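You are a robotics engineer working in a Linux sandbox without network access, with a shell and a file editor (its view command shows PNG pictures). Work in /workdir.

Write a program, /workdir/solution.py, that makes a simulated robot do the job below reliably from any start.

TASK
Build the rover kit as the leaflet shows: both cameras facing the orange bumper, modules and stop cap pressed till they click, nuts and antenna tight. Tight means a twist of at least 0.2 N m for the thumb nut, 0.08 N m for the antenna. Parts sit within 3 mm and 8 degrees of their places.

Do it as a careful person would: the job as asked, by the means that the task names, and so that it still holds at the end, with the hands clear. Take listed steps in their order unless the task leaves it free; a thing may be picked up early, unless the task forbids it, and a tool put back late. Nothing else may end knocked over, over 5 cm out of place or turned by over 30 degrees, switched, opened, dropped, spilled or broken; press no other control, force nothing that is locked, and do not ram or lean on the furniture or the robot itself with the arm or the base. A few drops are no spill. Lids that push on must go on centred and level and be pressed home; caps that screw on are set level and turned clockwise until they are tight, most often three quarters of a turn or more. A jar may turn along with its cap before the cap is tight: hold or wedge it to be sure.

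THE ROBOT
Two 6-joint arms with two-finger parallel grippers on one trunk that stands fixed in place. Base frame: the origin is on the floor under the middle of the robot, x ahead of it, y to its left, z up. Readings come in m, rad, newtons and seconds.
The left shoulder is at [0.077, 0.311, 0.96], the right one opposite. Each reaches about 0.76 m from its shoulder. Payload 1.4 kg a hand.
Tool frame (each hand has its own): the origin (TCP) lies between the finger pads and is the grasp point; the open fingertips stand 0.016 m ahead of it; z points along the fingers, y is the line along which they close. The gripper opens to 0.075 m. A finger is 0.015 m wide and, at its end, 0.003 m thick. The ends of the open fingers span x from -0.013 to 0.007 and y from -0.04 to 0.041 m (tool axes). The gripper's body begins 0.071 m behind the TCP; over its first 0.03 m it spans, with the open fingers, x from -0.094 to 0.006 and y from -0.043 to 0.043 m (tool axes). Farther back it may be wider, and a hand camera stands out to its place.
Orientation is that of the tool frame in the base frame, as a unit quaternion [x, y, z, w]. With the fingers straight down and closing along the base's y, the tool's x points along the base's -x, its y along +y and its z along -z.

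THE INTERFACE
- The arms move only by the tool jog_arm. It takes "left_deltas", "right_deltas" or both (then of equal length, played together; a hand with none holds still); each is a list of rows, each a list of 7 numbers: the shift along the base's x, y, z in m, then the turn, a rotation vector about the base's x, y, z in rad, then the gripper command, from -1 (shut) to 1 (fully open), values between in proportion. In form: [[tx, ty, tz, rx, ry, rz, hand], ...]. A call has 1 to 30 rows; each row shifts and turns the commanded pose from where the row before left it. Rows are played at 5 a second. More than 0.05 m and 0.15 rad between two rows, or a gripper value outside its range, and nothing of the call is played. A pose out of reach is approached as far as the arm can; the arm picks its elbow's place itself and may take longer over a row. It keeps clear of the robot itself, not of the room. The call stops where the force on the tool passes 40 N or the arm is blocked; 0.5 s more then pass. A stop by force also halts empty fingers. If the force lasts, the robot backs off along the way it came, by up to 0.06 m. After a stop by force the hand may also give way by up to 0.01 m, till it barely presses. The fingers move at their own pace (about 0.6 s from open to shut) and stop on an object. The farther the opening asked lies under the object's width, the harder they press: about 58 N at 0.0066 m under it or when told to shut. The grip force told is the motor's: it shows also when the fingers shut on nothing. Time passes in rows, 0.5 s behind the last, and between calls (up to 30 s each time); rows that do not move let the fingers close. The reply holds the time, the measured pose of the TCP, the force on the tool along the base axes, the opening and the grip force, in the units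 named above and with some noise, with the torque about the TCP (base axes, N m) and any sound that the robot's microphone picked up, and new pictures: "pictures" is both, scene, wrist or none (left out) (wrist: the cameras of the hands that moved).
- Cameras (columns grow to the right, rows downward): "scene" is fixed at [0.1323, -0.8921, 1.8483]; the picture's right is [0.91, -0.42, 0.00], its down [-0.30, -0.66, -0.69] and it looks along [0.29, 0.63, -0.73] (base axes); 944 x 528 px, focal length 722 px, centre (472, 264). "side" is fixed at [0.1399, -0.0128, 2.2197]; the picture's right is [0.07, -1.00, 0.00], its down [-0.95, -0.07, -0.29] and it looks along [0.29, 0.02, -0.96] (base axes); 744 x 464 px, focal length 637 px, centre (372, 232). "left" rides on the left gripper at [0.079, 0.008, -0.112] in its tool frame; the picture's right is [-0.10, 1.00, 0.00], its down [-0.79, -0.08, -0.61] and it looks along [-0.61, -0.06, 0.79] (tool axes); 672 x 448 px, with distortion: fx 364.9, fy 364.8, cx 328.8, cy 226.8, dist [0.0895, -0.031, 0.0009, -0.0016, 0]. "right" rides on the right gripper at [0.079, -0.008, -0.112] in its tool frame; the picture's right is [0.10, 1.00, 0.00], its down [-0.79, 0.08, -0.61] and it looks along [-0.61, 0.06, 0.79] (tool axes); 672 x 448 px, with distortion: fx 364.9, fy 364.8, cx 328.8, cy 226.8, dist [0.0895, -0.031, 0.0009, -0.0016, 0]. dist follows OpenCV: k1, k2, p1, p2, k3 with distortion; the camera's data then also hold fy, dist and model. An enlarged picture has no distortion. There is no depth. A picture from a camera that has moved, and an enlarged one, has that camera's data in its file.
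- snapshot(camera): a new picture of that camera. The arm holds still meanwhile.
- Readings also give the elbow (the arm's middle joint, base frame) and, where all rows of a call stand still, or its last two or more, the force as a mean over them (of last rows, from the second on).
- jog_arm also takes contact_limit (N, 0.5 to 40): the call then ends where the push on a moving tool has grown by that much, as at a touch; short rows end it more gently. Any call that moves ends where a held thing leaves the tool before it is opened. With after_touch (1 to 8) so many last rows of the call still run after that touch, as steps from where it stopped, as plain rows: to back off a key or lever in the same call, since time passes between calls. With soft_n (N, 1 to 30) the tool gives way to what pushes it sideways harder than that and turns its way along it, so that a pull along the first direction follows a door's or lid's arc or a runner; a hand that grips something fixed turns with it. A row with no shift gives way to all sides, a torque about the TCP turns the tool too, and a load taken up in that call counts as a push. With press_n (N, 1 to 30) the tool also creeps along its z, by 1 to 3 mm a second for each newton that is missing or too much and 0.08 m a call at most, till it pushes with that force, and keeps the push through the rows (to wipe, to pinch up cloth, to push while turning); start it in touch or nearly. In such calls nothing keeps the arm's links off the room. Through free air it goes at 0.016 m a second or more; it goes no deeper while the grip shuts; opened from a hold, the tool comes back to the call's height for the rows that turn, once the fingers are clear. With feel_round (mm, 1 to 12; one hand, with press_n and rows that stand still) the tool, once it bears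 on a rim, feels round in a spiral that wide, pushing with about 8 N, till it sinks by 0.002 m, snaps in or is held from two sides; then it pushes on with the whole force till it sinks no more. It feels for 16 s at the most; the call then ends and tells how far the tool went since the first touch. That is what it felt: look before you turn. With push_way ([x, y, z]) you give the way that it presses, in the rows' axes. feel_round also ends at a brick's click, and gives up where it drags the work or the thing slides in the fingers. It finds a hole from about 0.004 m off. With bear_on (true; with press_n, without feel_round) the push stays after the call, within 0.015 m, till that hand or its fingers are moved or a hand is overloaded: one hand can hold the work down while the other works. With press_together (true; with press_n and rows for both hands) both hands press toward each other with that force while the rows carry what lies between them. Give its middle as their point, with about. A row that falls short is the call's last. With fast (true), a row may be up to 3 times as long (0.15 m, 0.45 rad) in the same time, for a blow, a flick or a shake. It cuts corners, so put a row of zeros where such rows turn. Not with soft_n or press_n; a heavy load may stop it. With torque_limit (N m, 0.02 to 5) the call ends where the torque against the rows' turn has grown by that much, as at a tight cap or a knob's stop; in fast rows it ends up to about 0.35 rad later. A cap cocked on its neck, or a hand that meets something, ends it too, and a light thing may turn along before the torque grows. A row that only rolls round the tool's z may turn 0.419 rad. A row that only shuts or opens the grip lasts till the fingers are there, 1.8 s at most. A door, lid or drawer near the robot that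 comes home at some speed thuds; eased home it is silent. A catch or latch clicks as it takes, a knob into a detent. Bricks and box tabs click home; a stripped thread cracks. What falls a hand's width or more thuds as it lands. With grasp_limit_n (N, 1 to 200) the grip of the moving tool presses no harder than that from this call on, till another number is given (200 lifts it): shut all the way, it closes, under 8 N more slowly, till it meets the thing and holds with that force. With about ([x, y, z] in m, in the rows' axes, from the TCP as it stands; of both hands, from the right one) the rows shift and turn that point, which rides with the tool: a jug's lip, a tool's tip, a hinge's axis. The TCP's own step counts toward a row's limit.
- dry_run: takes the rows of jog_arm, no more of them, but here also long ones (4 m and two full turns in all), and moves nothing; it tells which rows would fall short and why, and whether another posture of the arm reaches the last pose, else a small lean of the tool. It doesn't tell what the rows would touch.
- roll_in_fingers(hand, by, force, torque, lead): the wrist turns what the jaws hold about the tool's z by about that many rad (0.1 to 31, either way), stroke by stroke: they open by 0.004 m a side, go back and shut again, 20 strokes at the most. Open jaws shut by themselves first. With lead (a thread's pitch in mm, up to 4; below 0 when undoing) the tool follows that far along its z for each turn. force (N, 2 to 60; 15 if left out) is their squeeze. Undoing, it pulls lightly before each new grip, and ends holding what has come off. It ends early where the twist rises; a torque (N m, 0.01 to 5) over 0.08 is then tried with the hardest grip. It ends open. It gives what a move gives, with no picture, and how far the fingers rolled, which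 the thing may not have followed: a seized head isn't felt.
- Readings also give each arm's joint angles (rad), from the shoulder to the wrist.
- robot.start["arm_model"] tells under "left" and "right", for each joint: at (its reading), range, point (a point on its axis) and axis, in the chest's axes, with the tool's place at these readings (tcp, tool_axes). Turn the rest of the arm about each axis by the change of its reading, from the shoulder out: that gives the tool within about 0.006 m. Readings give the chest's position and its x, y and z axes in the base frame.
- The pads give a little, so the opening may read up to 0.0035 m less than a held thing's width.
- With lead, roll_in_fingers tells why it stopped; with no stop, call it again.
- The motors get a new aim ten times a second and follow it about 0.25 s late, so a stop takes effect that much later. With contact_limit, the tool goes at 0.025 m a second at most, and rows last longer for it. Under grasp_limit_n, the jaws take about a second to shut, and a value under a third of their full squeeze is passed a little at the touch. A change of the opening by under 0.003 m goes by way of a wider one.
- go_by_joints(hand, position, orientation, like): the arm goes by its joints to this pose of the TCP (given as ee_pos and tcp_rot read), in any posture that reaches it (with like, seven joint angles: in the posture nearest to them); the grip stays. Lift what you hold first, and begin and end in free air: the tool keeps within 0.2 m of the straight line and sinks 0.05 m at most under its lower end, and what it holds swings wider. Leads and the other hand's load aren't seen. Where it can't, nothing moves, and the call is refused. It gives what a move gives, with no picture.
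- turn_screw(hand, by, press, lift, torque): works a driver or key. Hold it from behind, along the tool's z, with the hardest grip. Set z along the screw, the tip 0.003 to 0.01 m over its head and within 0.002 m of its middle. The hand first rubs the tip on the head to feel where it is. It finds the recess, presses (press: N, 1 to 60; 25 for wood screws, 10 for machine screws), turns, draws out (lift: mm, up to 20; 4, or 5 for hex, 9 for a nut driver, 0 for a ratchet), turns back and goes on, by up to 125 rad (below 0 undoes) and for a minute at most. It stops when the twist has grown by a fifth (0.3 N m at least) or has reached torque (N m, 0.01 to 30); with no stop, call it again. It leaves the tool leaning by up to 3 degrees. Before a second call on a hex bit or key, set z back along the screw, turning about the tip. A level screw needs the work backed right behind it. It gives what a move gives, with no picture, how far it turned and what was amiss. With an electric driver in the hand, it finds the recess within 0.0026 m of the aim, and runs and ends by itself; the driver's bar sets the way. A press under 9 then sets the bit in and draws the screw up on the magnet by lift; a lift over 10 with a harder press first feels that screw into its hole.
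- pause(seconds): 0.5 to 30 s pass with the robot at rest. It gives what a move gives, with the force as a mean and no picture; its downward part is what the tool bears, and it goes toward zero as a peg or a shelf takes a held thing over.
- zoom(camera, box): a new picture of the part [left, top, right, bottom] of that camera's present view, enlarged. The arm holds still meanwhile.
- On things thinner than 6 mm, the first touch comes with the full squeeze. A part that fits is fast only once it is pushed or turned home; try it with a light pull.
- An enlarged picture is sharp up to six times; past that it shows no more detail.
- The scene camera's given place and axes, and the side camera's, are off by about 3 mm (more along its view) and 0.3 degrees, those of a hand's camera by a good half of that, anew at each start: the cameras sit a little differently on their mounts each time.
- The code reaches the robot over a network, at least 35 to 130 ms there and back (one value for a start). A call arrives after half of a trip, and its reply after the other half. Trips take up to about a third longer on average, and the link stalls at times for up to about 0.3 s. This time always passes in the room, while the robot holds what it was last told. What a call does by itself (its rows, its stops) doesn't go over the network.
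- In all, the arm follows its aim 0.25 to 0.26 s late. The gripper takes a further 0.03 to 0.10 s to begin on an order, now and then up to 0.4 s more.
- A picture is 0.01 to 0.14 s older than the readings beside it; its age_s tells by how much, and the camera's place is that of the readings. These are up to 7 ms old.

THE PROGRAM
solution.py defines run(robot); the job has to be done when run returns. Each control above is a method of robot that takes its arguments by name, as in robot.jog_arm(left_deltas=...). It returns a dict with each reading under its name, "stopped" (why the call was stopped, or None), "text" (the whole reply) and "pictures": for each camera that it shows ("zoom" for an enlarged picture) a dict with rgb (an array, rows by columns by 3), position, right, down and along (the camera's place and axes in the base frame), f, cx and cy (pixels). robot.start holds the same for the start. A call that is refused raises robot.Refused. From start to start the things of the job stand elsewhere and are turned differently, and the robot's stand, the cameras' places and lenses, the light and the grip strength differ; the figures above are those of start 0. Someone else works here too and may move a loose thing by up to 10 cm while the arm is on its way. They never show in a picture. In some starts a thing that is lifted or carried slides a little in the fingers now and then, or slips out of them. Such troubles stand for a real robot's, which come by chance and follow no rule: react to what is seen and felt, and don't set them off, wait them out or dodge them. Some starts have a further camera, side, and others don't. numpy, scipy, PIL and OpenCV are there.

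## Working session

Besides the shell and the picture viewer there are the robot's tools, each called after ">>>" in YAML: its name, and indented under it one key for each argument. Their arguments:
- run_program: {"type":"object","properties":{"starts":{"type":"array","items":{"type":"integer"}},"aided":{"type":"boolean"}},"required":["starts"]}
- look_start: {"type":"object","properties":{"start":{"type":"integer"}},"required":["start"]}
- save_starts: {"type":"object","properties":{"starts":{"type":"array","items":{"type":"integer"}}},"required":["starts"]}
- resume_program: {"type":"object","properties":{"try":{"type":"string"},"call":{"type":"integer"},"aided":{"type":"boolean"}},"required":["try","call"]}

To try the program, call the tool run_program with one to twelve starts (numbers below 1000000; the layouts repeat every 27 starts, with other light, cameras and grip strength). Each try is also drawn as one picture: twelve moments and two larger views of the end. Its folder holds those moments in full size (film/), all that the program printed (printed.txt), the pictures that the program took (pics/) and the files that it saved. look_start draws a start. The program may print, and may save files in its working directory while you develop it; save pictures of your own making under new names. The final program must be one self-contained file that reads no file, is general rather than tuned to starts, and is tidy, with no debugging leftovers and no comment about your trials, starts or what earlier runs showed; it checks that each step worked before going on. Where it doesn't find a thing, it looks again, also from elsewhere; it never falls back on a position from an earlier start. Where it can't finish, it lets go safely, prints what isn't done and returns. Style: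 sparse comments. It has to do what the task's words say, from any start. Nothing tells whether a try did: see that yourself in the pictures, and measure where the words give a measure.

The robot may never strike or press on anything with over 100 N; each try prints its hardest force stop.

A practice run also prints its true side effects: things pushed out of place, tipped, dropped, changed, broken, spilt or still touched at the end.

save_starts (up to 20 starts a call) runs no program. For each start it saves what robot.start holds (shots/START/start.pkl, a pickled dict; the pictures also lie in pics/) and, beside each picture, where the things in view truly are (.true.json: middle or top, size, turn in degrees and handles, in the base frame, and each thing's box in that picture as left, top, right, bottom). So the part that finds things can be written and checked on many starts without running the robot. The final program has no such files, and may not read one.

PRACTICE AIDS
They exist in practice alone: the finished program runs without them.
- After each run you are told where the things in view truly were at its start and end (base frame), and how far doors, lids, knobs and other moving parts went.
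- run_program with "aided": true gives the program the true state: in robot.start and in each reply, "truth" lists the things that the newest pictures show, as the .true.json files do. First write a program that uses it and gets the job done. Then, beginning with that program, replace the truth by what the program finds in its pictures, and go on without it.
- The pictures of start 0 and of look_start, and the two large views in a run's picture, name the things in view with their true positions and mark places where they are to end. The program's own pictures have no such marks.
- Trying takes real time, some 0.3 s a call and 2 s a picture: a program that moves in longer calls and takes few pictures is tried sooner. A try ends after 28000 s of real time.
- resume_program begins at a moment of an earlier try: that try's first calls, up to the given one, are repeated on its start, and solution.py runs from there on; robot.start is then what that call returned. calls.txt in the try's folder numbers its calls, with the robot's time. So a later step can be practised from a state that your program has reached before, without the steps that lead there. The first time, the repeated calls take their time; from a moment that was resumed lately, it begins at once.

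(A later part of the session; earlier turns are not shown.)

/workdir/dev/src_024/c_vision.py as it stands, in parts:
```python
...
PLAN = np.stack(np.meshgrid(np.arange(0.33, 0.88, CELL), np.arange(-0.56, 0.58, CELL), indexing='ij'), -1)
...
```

```bash
cd /workdir; cat > dev/rs.sh <<'EOF'
#!/bin/bash
for d in "$@"; do echo "######## $d"; grep -vE "^[0-9]+/[0-9]+ +(track|[lr] move|[lr] grip|PART|calibrate|offsets|confirm|base off|wall|ARC|route|spot)|^ *$|torque|> SCREW|> LEVEL|> SET_DOWN" $d/printed.txt | cut -c1-120 | sed -E 's/^[0-9]+\/[0-9]+ +//; s/ [0-9.]+s$//; s/PLAN [a-z ]+ ([01]\.[0-9]+).*/\1/; s/==== checkpoint ([0-9]+) (...).*/| \1\2/; s/ELBOW (-?[0-9]+) .*/e\1/; s/>> [a-z_]+ \[.heard: (.*).\]/*\1*/' | tr '\n' ' '; echo; done
EOF
chmod +x dev/rs.sh; dev/rs.sh runs/024_start{27,28,3,31,33,35,36,37,39,41}
```

```text
######## runs/024_start27
| 1bas e-37 | 2dri 1.00 *snap*  e-32 | 3bat 1.00 e-5 | 4sho 0.72 e-49 | 5sho 0.83 e-28 | 6sho 0.81 e-22 | 7ply 0.37 > RELAY e-16 | 8ste 1.00 > TAP *snap*  e-50 | 9tur e-31 | 10com 0.10 > DRAG 0.10 > DRAG 0.19 > DRAG 1.00 >> jog_arm [] stopped in row 4 (left hand): the held thing left the tool; the commanded pose is now the measu the computer slipped out > RECOVER > REVIEW 1.00 e-47 | 11lon 0.86 e-41 | 12lon 0.82 e-37 | 13lon 0.83 e-3 | 14top 1.00 e-44 | 15nut 0.10 > RELAY 1.00 e-43 | 16nut 0.92 e-48 | 17nut 1.00 e-43 | 18sto 0.92 > TAP *snap* stopped in row 3 (right hand): the arm was blocked (hand on something outside); t e-47 | 19lid 1.00 *snap*  e-43 | 20ant 0.92 e-44 | 21mas 1.00 e-32 ==== checkpoint finish ==== checkpoint end 
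######## runs/024_start28
| 1bas e-28 | 2dri 1.00 *snap*  e-41 | 3bat 1.00 e-11 | 4sho 0.72 e-42 | 5sho 0.82 e-29 | 6sho 0.81 e-29 | 7ply 0.37 > RELAY e-20 | 8ste 1.00 > TAP *snap*  e-48 | 9tur e-49 | 10com 0.10 > DRAG 0.78 e-43 | 11lon 0.83 e-54 | 12lon 0.83 e-30 | 13lon 0.83 e-7 | 14top 1.00 e-41 | 15nut 0.10 > RELAY 1.00 e-47 | 16nut 0.92 e-52 | 17nut 1.00 e-46 | 18sto 0.92 *snap*  e-40 | 19lid 1.00 *snap*  e-29 | 20ant 0.92 e-49 | 21mas 0.93 e-43 ==== checkpoint finish ==== checkpoint end 
######## runs/024_start3
| 1bas e-23 | 2dri 1.00 *snap*  e-34 | 3bat 1.00 e-8 | 4sho 0.72 e-44 | 5sho 0.81 e-28 | 6sho 0.81 e-24 | 7ply 0.37 > RELAY e-17 | 8ste 0.95 > TAP *snap*  e-43 | 9tur e-19 | 10com 0.10 > DRAG 1.00 e-43 | 11lon 0.86 e-43 | 12lon 0.83 e-46 | 13lon 0.83 e-5 | 14top 0.96 e-42 | 15nut 0.10 > RELAY 1.00 e-45 | 16nut 0.55 > RELAY 0.88 e-43 | 17nut 1.00 e-29 | 18sto 0.96 > TAP *snap*  e-41 | 19lid 0.84 *snap*  e-46 | 20ant 0.92 e-49 | 21mas 1.00 e-31 ==== checkpoint finish ==== checkpoint end 
######## runs/024_start31
| 1bas e-37 | 2dri 1.00 *snap*  *pop*  > TAP *snap*  e-38 | 3bat 1.00 e-8 | 4sho 0.72 e-45 | 5sho 0.81 e-29 | 6sho 0.81 e-27 | 7ply 0.37 > RELAY e-18 | 8ste 0.41 > RELAY 1.00 > TAP *snap*  e-46 | 9tur e-51 | 10com 0.10 > DRAG 0.77 e-49 | 11lon 0.83 e-47 | 12lon 0.83 e-37 | 13lon 0.83 e-4 | 14top 1.00 e-43 | 15nut 0.10 > RELAY 1.00 e-45 | 16nut 0.92 e-41 | 17nut 1.00 e-45 | 18sto 0.92 > TAP *snap*  e-51 | 19lid 0.92 *snap*  e-42 | 20ant 0.92 e-53 | 21mas 1.00 e-42 ==== checkpoint finish ==== checkpoint end 
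######## runs/024_start33
| 1bas e-21 | 2dri 1.00 *snap*  e-28 | 3bat 1.00 the battery is not where it was > RECOVER > REVIEW 1.00 e-4 | 4sho 0.72 e-46 | 5sho 0.82 e-36 | 6sho 0.81 e-20 | 7ply 0.37 > RELAY e-12 | 8ste 0.97 > TAP *snap*  e-38 | 9tur e-20 | 10com 0.10 > DRAG 0.82 e-52 | 11lon 0.86 e-48 | 12lon 0.83 e-45 | 13lon 0.83 e-4 | 14top 1.00 >> jog_arm [] stopped in row 7 (right hand): the held thing left the tool; the commanded pose is now the meas the top deck slipped out > RECOVER > REVIEW 0.96 e-39 | 15nut 0.10 > RELAY 1.00 e-46 | 16nut 0.92 e-49 | 17nut 1.00 e-40 | 18sto 0.88 > TAP *snap* stopped in row 3 (right hand): the arm was blocked (hand on something outside); t e-42 | 19lid 1.00 *snap*  e-46 | 20ant 0.92 e-51 | 21mas 0.96 e-34 ==== checkpoint finish ==== checkpoint end 
######## runs/024_start35
| 1bas e-37 | 2dri 1.00 *snap*  e-47 | 3bat 1.00 e-15 | 4sho 0.72 e-40 | 5sho 0.82 e-35 | 6sho 0.81 e-35 | 7ply 0.37 > RELAY e-24 | 8ste 0.90 > TAP *snap*  e-54 | 9tur e-30 | 10com 0.10 > DRAG 0.83 e-49 | 11lon 0.83 e-45 | 12lon 0.83 e-40 | 13lon 0.83 e-10 | 14top 1.00 e-44 | 15nut 0.10 > RELAY 0.96 e-44 | 16nut 0.60 e-48 | 17nut 1.00 e-44 | 18sto 0.88 the stop cap is not where it was > RECOVER > REVIEW 1.00 > TAP *snap*  e-49 | 19lid 1.00 *snap*  e-41 | 20ant 0.88 e-49 | 21mas 1.00 e-42 ==== checkpoint finish ==== checkpoint end 
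######## runs/024_start36
| 1bas e-34 | 2dri 0.94 *snap*  e-50 | 3bat 1.00 e-18 | 4sho 0.71 e-43 | 5sho 0.81 e-38 | 6sho 0.81 e-38 | 7ply 0.37 > RELAY e-27 | 8ste 0.66 > TAP *snap*  e-52 | 9tur e-32 | 10com 0.10 > DRAG 1.00 e-40 | 11lon 0.84 e-28 | 12lon 0.83 e-44 | 13lon 0.83 e-12 | 14top 0.96 e-48 | 15nut 0.10 > RELAY 0.96 e-48 | 16nut 0.88 e-49 | 17nut 1.00 e-43 | 18sto 0.88 > TAP *snap* stopped in row 3 (right hand): the arm was blocked (hand on something outside); t e-47 | 19lid 1.00 *snap*  e-51 | 20ant 0.85 e-55 | 21mas 0.95 e-48 ==== checkpoint finish ==== checkpoint end 
######## runs/024_start37
| 1bas e-46 | 2dri 1.00 *snap*  e-45 | 3bat 1.00 e-12 | 4sho 0.71 e-47 | 5sho 0.82 e-41 | 6sho 0.81 e-33 | 7ply 0.37 > RELAY e-23 | 8ste 0.10 > RELAY 0.99 > TAP *snap*  e-53 | 9tur e-33 | 10com 0.10 > DRAG 0.91 e-51 | 11lon 0.83 e-52 | 12lon 0.82 e-48 | 13lon 0.83 e-8 | 14top 0.53 > RELAY e-49 | 15nut 0.10 > RELAY 0.94 e-50 | 16nut 0.64 e-57 | 17nut 1.00 e-38 | 18sto 0.88 > TAP *snap* stopped in row 3 (right hand): the arm was blocked (hand on something outside); t e-44 | 19lid 0.42 > RELAY *snap*  e-58 | 20ant 0.88 e-50 | 21mas 0.96 e-39 ==== checkpoint finish ==== checkpoint end 
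######## runs/024_start39
| 1bas e-42 | 2dri 1.00 *snap*  e-26 | 3bat 1.00 e-3 | 4sho 0.74 e-42 | 5sho 0.81 e-20 | 6sho 0.81 e-33 | 7ply 0.37 > RELAY e-11 | 8ste 1.00 > TAP *snap*  e-42 | 9tur e-13 | 10com 0.10 > DRAG 0.77 e-45 | 11lon 0.86 e-42 | 12lon 0.81 e-36 | 13lon 0.83 e-1 | 14top 1.00 e-32 | 15nut 0.10 > RELAY 1.00 e-40 | 16nut 0.96 e-52 | 17nut 1.00 e-42 | 18sto 0.96 > TAP *snap*  e-55 | 19lid 0.43 > RELAY *snap*  e-46 | 20ant 0.91 e-50 | 21mas 1.00 e-30 ==== checkpoint finish ==== checkpoint end 
######## runs/024_start41
| 1bas e-45 | 2dri 0.92 *snap*  e-53 | 3bat 1.00 e-18 | 4sho 0.71 e-49 | 5sho 0.81 e-43 | 6sho 0.81 e-36 | 7ply 0.37 > RELAY e-28 | 8ste 0.10 > RELAY 0.96 *snap*  e-50 | 9tur e-36 | 10com 0.10 > DRAG 0.10 > DRAG 0.34 e-56 | 11lon 0.83 e-47 | 12lon 0.83 e-44 | 13lon 0.83 e-10 | 14top 0.96 e-37 | 15nut 0.10 > RELAY 0.96 e-48 | 16nut 0.51 > RELAY 0.85 >> jog_arm [] stopped in row 7 (right hand): the held thing left the tool; the commanded pose is now the mea the nut slipped out > RECOVER > REVIEW > FIND the nut is not to be seen > RECOVER > REVIEW > FIND the nut is not to be seen > RECOVER > REVIEW 0.51 > RELAY e-59 | 17nut 1.00 e-38 | 18sto 0.76 > TAP *snap*  e-52 | 19lid 1.00 *snap*  e-49 | 20ant 0.88 e-56 | 21mas 1.00 e-45 ==== checkpoint finish ==== checkpoint end 
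```

View /workdir/runs/024_start27/film.png

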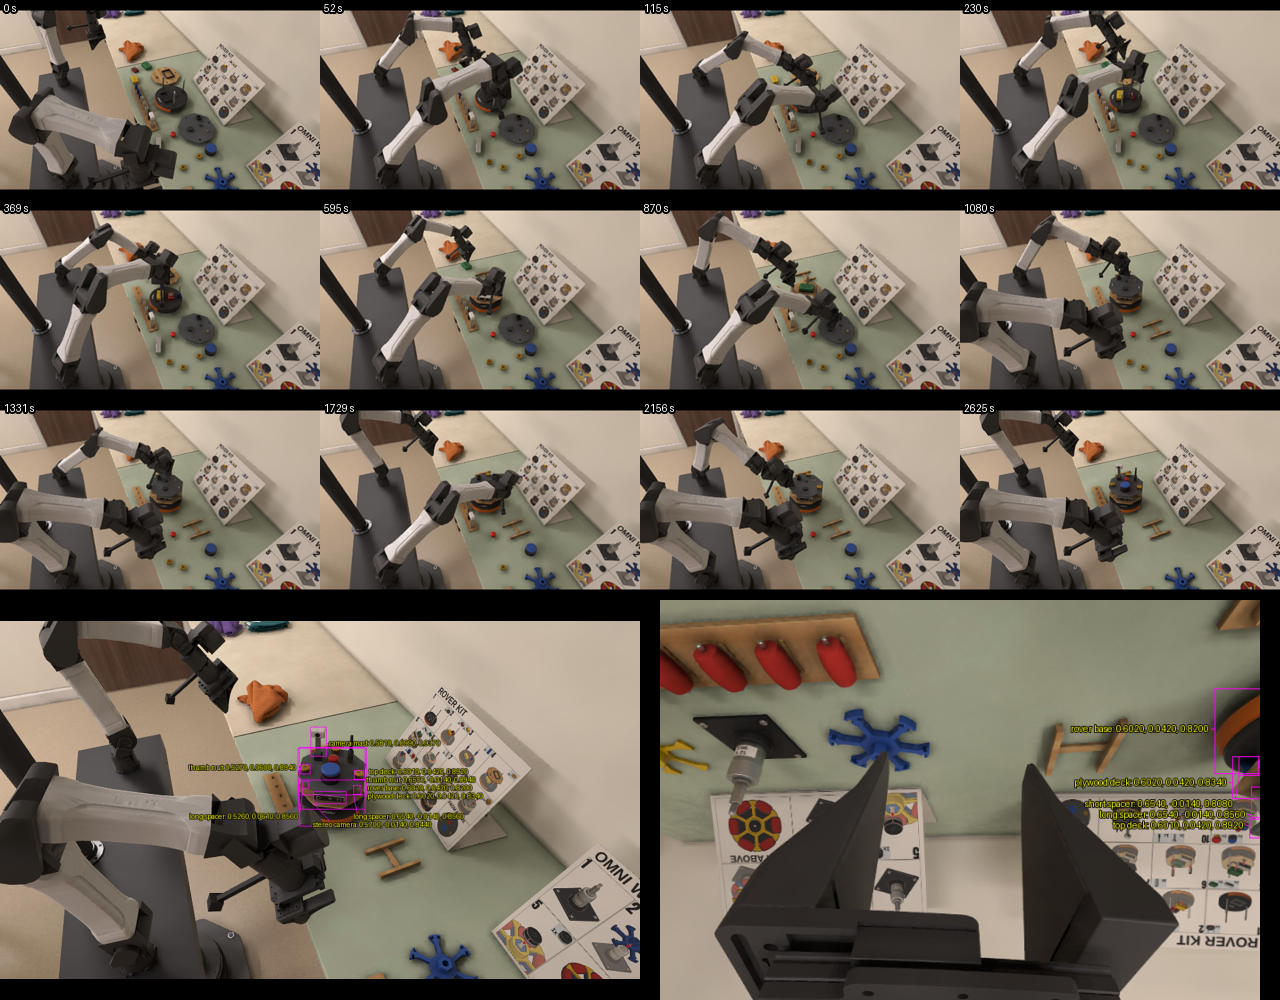

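```bash
cd /workdir; ls; ls src dev runs | head -150; wc -l src/*.py
```

```text
__pycache__
dev
pics
runs
shots
solution.py
src
start0
dev:
an3.py
an5.py
an6.py
an7.py
an8.py
base0.py
batch.py
bundle.py
ck.py
ck.sh
dv.py
e1.py
e10.py
e11.py
e12.py
e13.py
e14.py
e15.py
e2.py
e3.py
e4.py
e5.py
e6.py
e7.py
e8.py
e9.py
ed.py
kin0.py
kin1.py
lk.py
mk.sh
mock.py
mockall.sh
mont.py
ms.sh
p1.py
p2.py
p3.py
p4.py
p5.py
p6.py
p7.py
res.py
rs.sh
sc.py
src_012
src_024
src_ctx5
src_ctx7a
src_ctx9a
stop.py
t1.py
t10.py
t11.py
t12.py
t13.py
t14.py
t15.py
t16.py
t17.py
t18.py
t19.py
t2.py
t20.py
t21.py
t22.py
t23.py
t24.py
t3.py
t30.py
t31.py
t32.py
t4.py
t40.py
t41.py
t42.py
t43.py
t44.py
t5.py
t6.py
t7.py
t8.py
t9.py
tail.py
w.py
w0.py
w3.py
w7.py
worlds.json
worlds.py
ws.py

runs:
001_start0
004_start0
005_start0
006_start0
006_start3
006_start7
007_start0
008_start0
009_start0
010_start0
011_start0
012_start0
012_start3
012_start7
013_start0
014_start0
014_start3
014_start7
015_start7
016_start7
017_start1
017_start10
017_start12
017_start2
018_start0
018_start2
018_start5
018_start8
019_start1
019_start10
019_start12
019_start3
019_start4
019_start5
020_start1
021_start5
023_start10
023_start11
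023_start13
023_start14
023_start15
023_start16
023_start30
023_start4
023_start6
023_start7
023_start8
023_start9
024_start27
024_start28
024_start29
024_start3
024_start31
024_start32
024_start33
024_start35
   359 src/a_geom.py
    82 src/b_models.py
   306 src/c_vision.py
   205 src/d_arm.py
   211 src/e_rig.py
   179 src/f_grips.py
   238 src/g_find.py
   395 src/h_work.py
   151 src/i_job.py
  2126 total
```

```bash
cd /workdir; cat src/a_geom.py src/b_models.py
```

```text
"""Builds the rover kit: edge models are fitted to the pictures, and parts are set by sight and by feel."""
import re
from contextlib import suppress
from functools import cached_property, lru_cache

import cv2
import numpy as np
from scipy.sparse.csgraph import dijkstra
from scipy.spatial import ConvexHull
from scipy.spatial.distance import cdist
from scipy.spatial.transform import Rotation

MM = 0.001
DEG = np.pi / 180
UP = np.array([0.0, 0.0, 1.0])
BENCH = 0.74


# ---------------------------------------------------------------- poses

def turn(v):
    x, y, z = v
    a = np.sqrt(x * x + y * y + z * z)
    K = np.array([[0, -z, y], [z, 0, -x], [-y, x, 0]])
    if a < 1e-9:
        return np.eye(3) + K
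    return np.eye(3) + np.sin(a) / a * K + (1 - np.cos(a)) / a ** 2 * K @ K


def rotvec(R):
    return Rotation.from_matrix(R).as_rotvec()


def pose(p=(0, 0, 0), R=None):
    T = np.eye(4)
    T[:3, 3] = p
    if R is not None:
        T[:3, :3] = R
    return T


def flat(x, y, z, yaw=0.0):
    return pose((x, y, z), turn((0, 0, yaw)))


def inv(T):
    return pose(-T[:3, :3].T @ T[:3, 3], T[:3, :3].T)


def twist(d):
    return pose(d[:3], turn(d[3:]))


def untwist(T):
    return np.r_[T[:3, 3], rotvec(T[:3, :3])]


def apply(T, P):
    return np.asarray(P) @ T[:3, :3].T + T[:3, 3]


def shifted(T, d):
    return pose(T[:3, 3] + d, T[:3, :3])


def swung(T, centre, v):
    """T turned by the rotation vector v about a point."""
    return pose(centre, turn(v)) @ pose(-np.asarray(centre)) @ T


def between(A, B, s):
    return pose(A[:3, 3] + s * (B[:3, 3] - A[:3, 3]), turn(s * rotvec(B[:3, :3] @ A[:3, :3].T)) @ A[:3, :3])


def yaw_of(T):
    return np.arctan2(T[1, 0] - T[0, 1], T[0, 0] + T[1, 1])


def lean_of(T):
    return np.arccos(np.clip(T[2, 2], -1, 1))


def wrap(a, period=2 * np.pi):
    return (a + period / 2) % period - period / 2


def unit(v):
    return v / np.maximum(np.linalg.norm(v, axis=-1, keepdims=True), 1e-12)


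def spread(side, up, lean, yaw):
    """Standard deviations of a pose, from mm and degrees."""
    return np.array([side * MM, side * MM, up * MM, lean * DEG, lean * DEG, yaw * DEG])


def adjoint(T):
    A = np.zeros((6, 6))
    A[:3, :3] = A[3:, 3:] = T[:3, :3]
    A[:3, 3:] = np.cross(T[:3, 3], T[:3, :3].T).T
    return A


class Frame:
    def __init__(self, local=None, parent=None):
        self.local = np.eye(4) if local is None else local
        self.parent = parent
        self.gain = np.eye(6)

    @property
    def T(self):
        return self.local if self.parent is None else self.parent.T @ self.local

    def chain(self):
        return [self] + (self.parent.chain() if self.parent else [])

    def put(self, T):
        self.local = T if self.parent is None else inv(self.parent.T) @ T

    def nudge(self, d):
        self.local = self.local @ twist(d)


class Body(Frame):
    def __init__(self, name, model, local=None, parent=None):
        super().__init__(local, parent)
        self.name, self.model = name, model


class Belief:
    """One joint Gaussian over the errors of all frames: cameras, arms and parts."""

    def __init__(self):
        self.frames, self.P = [], np.zeros((0, 0))

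    def at(self, frame):
        if frame not in self.frames:
            self.frames.append(frame)
            self.P = np.pad(self.P, (0, 6))
        i = 6 * self.frames.index(frame)
        return slice(i, i + 6)

    def loosen(self, frame, sigma, keep=1.0, axes=None):
        s = self.at(frame)
        self.P[s] *= keep
        self.P[:, s] *= keep
        self.widen([frame], np.diag(sigma) if axes is None else adjoint(inv(frame.T) @ axes) * sigma)

    def widen(self, frames, A):
        """Adds independent errors; each column tells how one of them moves the frames."""
        s = np.r_[tuple(self.at(f) for f in frames)]
        self.P[np.ix_(s, s)] += A @ A.T

    def relative(self, frame, other):
        """Maps the errors of all frames to that of one frame as seen from another."""
        A, back = np.zeros((6, len(self.P))), inv(frame.T)
        for sign, end in ((1, frame), (-1, other)):
            for f in end.chain() if end else []:
                if f in self.frames:
                    A[:, self.at(f)] += sign * adjoint(back @ f.T) @ f.gain
        return A

    def doubt(self, frame, other):
        A = self.relative(frame, other)
        return np.sqrt(np.maximum(np.diag(A @ self.P @ A.T), 0))

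    def attach(self, frame, parent):
        s, A, T = self.at(frame), self.relative(frame, parent), frame.T
        self.P[s] = A @ self.P
        self.P[:, s] = self.P @ A.T
        frame.parent = parent
        frame.put(T)

    def nudge(self, step):
        for frame, d in zip(self.frames, step.reshape(-1, 6)):
            frame.nudge(d)

    def know(self, frame, local, sigma):
        """Takes in that the frame has this place on its parent, within sigma along its own axes."""
        s = self.at(frame)
        K = self.P[:, s] @ np.linalg.inv(self.P[s, s] + np.diag(sigma ** 2))
        self.nudge(K @ untwist(inv(frame.local) @ local))
        self.P = self.P - K @ self.P[s]
        self.P = (self.P + self.P.T) / 2

    def save(self):
        return self.P.copy(), [(f, dict(vars(f))) for f in self.frames]

    def restore(self, saved):
        self.P, self.frames = saved[0].copy(), [f for f, _ in saved[1]]
        for f, state in saved[1]:
            vars(f).update(state)


# ---------------------------------------------------------------- models (given in mm)

class Solid:
    def __init__(self, corners, colour):
        self.corners = np.asarray(corners, float) * MM
        hull = ConvexHull(self.corners)
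        self.planes = hull.equations[np.unique(hull.equations.round(6), axis=0, return_index=True)[1]]
        self.rims = [np.delete(face, k) for i, face in enumerate(hull.simplices) for k, j in enumerate(hull.neighbors[i])
                     if i < j and hull.equations[i, :3] @ hull.equations[j, :3] < 0.9999]
        self.middle = (self.corners.min(0) + self.corners.max(0)) / 2
        self.radius = np.linalg.norm(self.corners - self.middle, axis=1).max()
        self.tone = np.full(3, np.nan) if colour is None else tone_of(np.array(colour, np.float32))


def tone_of(rgb):
    return np.log(rgb.astype(np.float32) + 14)


class Model:
    """Convex solids that hide things, with the edges that a camera may see."""

    def __init__(self):
        self.solids, self.cones = [], []
        self.points, self.ways = np.zeros((0, 3)), np.zeros((0, 3))

    def hull(self, corners, colour):
        self.solids.append(Solid(corners, colour))
        self.corners = np.vstack([s.corners for s in self.solids])
        self.middle = (self.corners.min(0) + self.corners.max(0)) / 2
        self.radius = np.linalg.norm(self.corners - self.middle, axis=1).max()
        return self

    @cached_property
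    def skin(self):
        """Points along the edges of the solids."""
        lines = [s.corners[pair] for s in self.solids for pair in s.rims]
        points = np.vstack([np.linspace(a, b, int(np.linalg.norm(b - a) / (3.5 * MM)) + 2) for a, b in lines])
        return points[np.unique(np.round(points / (2.5 * MM)), axis=0, return_index=True)[1]]

    def distance(self, points, most):
        points = points[np.all((points > self.corners.min(0) - most) & (points < self.corners.max(0) + most), 1)]
        for s in self.solids if len(points) else []:
            near = points[((points - s.middle) ** 2).sum(1) < (s.radius + max(most, 0)) ** 2]
            if len(near):
                most = min(most, (near @ s.planes[:, :3].T + s.planes[:, 3]).max(1).min())
        return most

    def edge(self, points, ways):
        self.points = np.vstack([self.points, points * MM])
        self.ways = np.vstack([self.ways, unit(ways)])

    def line(self, a, b):
        a, b = np.array(a, float), np.array(b, float)
        n = max(1, int(np.linalg.norm(b - a) / 2 - 0.3))
        self.edge(a + (np.arange(n)[:, None] + 1) / (n + 1) * (b - a), np.tile(b - a, (n, 1)))

    def loop(self, corners):
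        for a, b in zip(corners, corners[1:] + corners[:1]):
            self.line(a, b)

    def arc(self, x, y, z, r, start=0, end=360):
        n = max(16, int(r * (end - start) * DEG / 2))
        a = (start + (np.arange(n) + 0.5) / n * (end - start)) * DEG
        c, s = np.cos(a), np.sin(a)
        self.edge(np.c_[x + r * c, y + r * s, z + 0 * a], np.c_[-s, c, 0 * a])

    def lens(self, x, y, z, r):
        a = np.linspace(0, 2 * np.pi, max(16, int(np.pi * r)), endpoint=False)
        self.edge(np.c_[x + r * np.cos(a), y + 0 * a, z + r * np.sin(a)], np.c_[-np.sin(a), 0 * a, np.cos(a)])

    def prism(self, outline, low, high, colour, edges='lhs'):
        for mark, z in (('l', low), ('h', high)):
            if mark in edges:
                self.loop([(x, y, z) for x, y in outline])
        if 's' in edges:
            for x, y in outline:
                self.line((x, y, low), (x, y, high))
        return self.hull([(x, y, z) for x, y in outline for z in (low, high)], colour)

    def box(self, x, y, long, wide, low, high, colour, edges='lhs'):
        return self.prism(oblong(x, y, long, wide), low, high, colour, edges)

    def tray(self, x, y, long, wide, wall, low, high, colour):
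        for s in (-1, 1):
            self.box(x + s * (long - wall) / 2, y, wall, wide, low, high, colour, '')
            self.box(x, y + s * (wide - wall) / 2, long, wall, low, high, colour, '')
        for less in (0, 2 * wall):
            for z in (low, high):
                self.loop([(a, b, z) for a, b in oblong(x, y, long - less, wide - less)])
        for a, b in oblong(x, y, long, wide):
            self.line((a, b, low), (a, b, high))
        return self

    def drum(self, x, y, r, low, high, colour, edges='lhs', top=None):
        top = r if top is None else top
        a = np.arange(0, 2 * np.pi, np.pi / (24 if r > 40 else 10))
        for mark, z, radius in (('l', low, r), ('h', high, top)):
            if mark in edges:
                self.arc(x, y, z, radius)
        if 's' in edges:
            self.cones.append(np.array([x, y, r, top, low, high]) * MM)
        return self.hull(np.vstack([np.c_[x + k * np.cos(a), y + k * np.sin(a), z + 0 * a]
                                    for k, z in ((r, low), (top, high))]), colour)

    def outline(self, eye):
        """Edge points and directions, with the silhouettes of round solids as seen from eye."""
        points, ways = [self.points], [self.ways]
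        for x, y, r, top, low, high in self.cones:
            n = max(1, int((high - low) / (2 * MM) - 0.3))
            s = (np.arange(n) + 1) / (n + 1)
            at_eye = r + (top - r) * (eye[2] - low) / (high - low)
            c = at_eye / max(np.hypot(eye[0] - x, eye[1] - y), 1e-9)
            if abs(c) < 1:
                for side in (-1, 1):
                    a = np.arctan2(eye[1] - y, eye[0] - x) + side * np.arccos(c)
                    A = np.array([x + r * np.cos(a), y + r * np.sin(a), low])
                    B = np.array([x + top * np.cos(a), y + top * np.sin(a), high])
                    points.append(A + s[:, None] * (B - A))
                    ways.append(np.tile(unit(B - A), (n, 1)))
        return np.vstack(points), np.vstack(ways)


def oblong(x, y, long, wide):
    return [(x + a * long / 2, y + b * wide / 2) for a, b in ((-1, -1), (1, -1), (1, 1), (-1, 1))]


def cast(bodies, eye, rays, inset=0.0):
    """Distance to the first solid along each ray, its tone and its number (-1: none)."""
    depth = np.full(len(rays), np.inf)
    tone = np.full((len(rays), 3), np.nan)
    which = np.full(len(rays), -1)
    for b, body in enumerate(bodies):
        T = body.T
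        o, local = (eye - T[:3, 3]) @ T[:3, :3], rays @ T[:3, :3]
        m = body.model.middle - o
        if not np.any(m @ m - (local @ m) ** 2 < body.model.radius ** 2):
            continue
        for s, solid in enumerate(body.model.solids):
            m = solid.middle - o
            k = np.flatnonzero(m @ m - (local @ m) ** 2 < solid.radius ** 2)
            if not len(k):
                continue
            rate = local[k] @ solid.planes[:, :3].T
            rate[np.abs(rate) < 1e-12] = 1e-12
            t = -(solid.planes[:, :3] @ o + solid.planes[:, 3] + inset) / rate
            enter, leave = np.where(rate < 0, t, -np.inf).max(1), np.where(rate > 0, t, np.inf).min(1)
            hit = (enter < leave) & (enter > 0) & (enter < depth[k])
            k = k[hit]
            depth[k], tone[k], which[k] = enter[hit], solid.tone, 100 * b + s
    return depth, tone, which


def clearance(movers, others, most=0.02):
    """The least distance between two sets of bodies, up to most."""
    others = [(b.model, b.T) for b in others]
    for body in movers:
        a, back = body.model, inv(body.T)
        for b, T in others:
            T = back @ T
            if np.linalg.norm(apply(T, b.middle) - a.middle) < a.radius + b.radius + most:
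                most = b.distance(apply(inv(T), a.skin), most)
                if b.radius < 0.25:
                    most = a.distance(apply(T, b.skin), most)
    return most


BLACK, SLATE, WOOD, GREEN = (44, 46, 42), (81, 86, 81), (166, 140, 87), (140, 155, 125)
BRASS, ORANGE, BLUE, RED = (135, 105, 28), (175, 95, 30), (38, 68, 125), (155, 47, 38)
YELLOW, LEAF, WHITE, FINGER = (185, 160, 33), (52, 110, 63), (185, 190, 172), (52, 53, 47)
SILVER = (150, 154, 139)

POSTS = ((-74, -22), (74, -22), (0, 78))
POST_TOP = 160
MASS = {'driver': 0.035, 'battery': 0.105, 'short spacer': 0.012, 'plywood deck': 0.135, 'stereo camera': 0.075, 'computer': 0.08,
        'long spacer': 0.02, 'top deck': 0.17, 'nut': 0.03, 'stop cap': 0.01, 'lidar': 0.08, 'antenna': 0.015, 'mast': 0.03}


def base_model():
    m = Model().drum(0, 0, 97.5, 16.4, 48.3, BLACK).tray(0, -35, 77, 45.4, 2.9, 48.3, 58.5, BLACK)
    m.box(0, 30, 31.3, 7.4, 48.3, 56.2, BLACK)
    rim = [(100.5 * np.cos(a), 100.5 * np.sin(a)) for a in np.linspace(-152, -28, 13) * DEG]
    m.prism(rim, 20.1, 40.5, ORANGE, '')
    for z in (20.1, 40.5):
        m.arc(0, 0, z, 100.5, -152, -28)
    for x, y in rim[::12]:
        m.line((x, y, 20.1), (x, y, 40.5))
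    for x, y in POSTS:
        m.drum(x, y, 3.93, 48.3, 144, None, 's').drum(x, y, 3.8, 144, 157.5, None, 's')
        m.drum(x, y, 3.8, 157.5, POST_TOP, None, 'h', 2.5)
    return m


def deck_model(colour):
    m = Model().prism([(99.9 * np.cos(a), 99.9 * np.sin(a)) for a in (np.arange(8) + 0.5) * np.pi / 4], 0.1, 4.7, colour, 'lh')
    for x, y in POSTS:
        m.arc(x, y, 4.7, 4.6)
    return m


def kit_models():
    ply = deck_model(WOOD).tray(0, 20, 84, 58, 2.9, 4.7, 16.7, BLACK).box(0, -63.8, 23.4, 7.6, 4.7, 11.6, BLACK)
    top = deck_model(SLATE).drum(0, -40, 13.8, 4.7, 15.7, BLACK).drum(0, 26, 6.9, 4.7, 12, BLACK)
    top.tray(-46, 40, 21.5, 21.5, 2.9, 4.7, 22.4, BLACK)
    top.drum(46, 40, 4.8, 4.7, 8.4, BRASS).drum(46, 40, 2.35, 8.4, 16, BRASS, 'hs')
    short, long = Model().drum(0, 0, 8.85, 0, 36, BLUE), Model().drum(0, 0, 8.85, 0, 50, None)
    short.arc(0, 0, 36, 4.3)
    long.arc(0, 0, 50, 4.3)
    nut = Model().drum(0, 0, 7.75, 0, 5.6, BRASS, 'ls').drum(0, 0, 12.6, 5.6, 16, BRASS)
    nut.arc(0, 0, 16, 3.9)
    stereo = Model().box(0, 0, 87.4, 23.4, 0.3, 25.7, SILVER).box(0, -12, 82, 0.6, 3.8, 22.2, BLACK, '')
    stereo.loop([(x, -12.3, z) for x, z in oblong(0, 13, 82, 18.4)])
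    for x, r in ((-29.2, 6), (0, 3.3), (29.2, 6)):
        stereo.lens(x, -12.7, 13, r)
    mast = Model().box(0, 0, 13.4, 13.4, 0, 83, None, 'ls').box(0, 0, 39.4, 21.5, 83, 100.5, WHITE)
    mast.lens(0, -11.5, 91.5, 6.5)
    antenna = Model().drum(0, 0, 8.2, 0, 10.6, BRASS).drum(0, 0, 8.2, 10.6, 34, BLACK, 's')
    antenna.drum(0, 0, 8.2, 34, 39.5, BLACK, 's', 4.9).drum(0, 0, 4.9, 39.5, 87.5, BLACK, 'hs', 3.7)
    lidar = Model().drum(0, 0, 26.7, 0, 20, BLACK).drum(0, 0, 23.8, 20, 29.7, BLACK, 's').drum(0, 0, 25.2, 29.7, 36.1, BLUE)
    return {
        'base': base_model(), 'plywood deck': ply, 'top deck': top, 'short spacer': short, 'long spacer': long,
        'nut': nut, 'stereo camera': stereo, 'mast': mast, 'antenna': antenna, 'lidar': lidar,
        'battery': Model().box(0, 0, 68, 36, 1, 25, YELLOW),
        'computer': Model().box(0, 0, 74.2, 48.2, 0.9, 25.1, LEAF),
        'driver': Model().box(0, 0, 49.4, 33.4, 0.3, 15.5, RED).box(0, 0, 26, 22, 15.5, 25, None, ''),
        'stop cap': Model().drum(0, 0, 10.6, 0, 11.8, YELLOW, 'ls').drum(0, 0, 14.6, 11.8, 20.5, RED, 'ls')
        .drum(0, 0, 14.6, 20.5, 22, RED, '', 10).drum(0, 0, 10, 22, 23, RED, '', 2),
        'rack': Model().box(0, 0, 374.3, 51.6, 0, 8, WOOD).tray(161.5, 0, 20.5, 20.5, 3, 8, 22.5, WOOD),
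        'bars': Model().box(-45, 0, 9, 118, 0, 16, None, '').box(45, 0, 9, 118, 0, 16, None, ''),
    }


@lru_cache(None)
def gripper_model(opening, tips=True):
    m = Model()
    for s in (-1, 1):
        def at(x, y, z):
            return x, s * (opening / MM / 2 + y), z
        waist = [at(x, y, -12) for x in (7, -31) for y in (1, 7)]
        root = [at(x, y, -42) for x in (7, -60) for y in (2.3, 19.5)]
        if tips:
            m.hull([at(x, y, 16.5) for x in (7, -6) for y in (0, 3)] + waist, FINGER)
        m.hull(waist + root, FINGER)
        m.hull(root + [at(x, y, z) for x in (7, -94) for y in (3, 27) for z in (-54, -72)], FINGER)
    m.box(-44, 0, 102, 87, -87, -64, FINGER, '').drum(-44, 0, 29, -215, -87, FINGER, '')
    camera = [(87 + 0.79 * a + 0.61 * b, y, -122.3 + 0.61 * a - 0.79 * b) for a, b in oblong(0, 0, 23, 23) for y in (-21, 21)]
    return m.box(30, 0, 100, 26, -130, -120, FINGER, '').hull(camera, FINGER)
```

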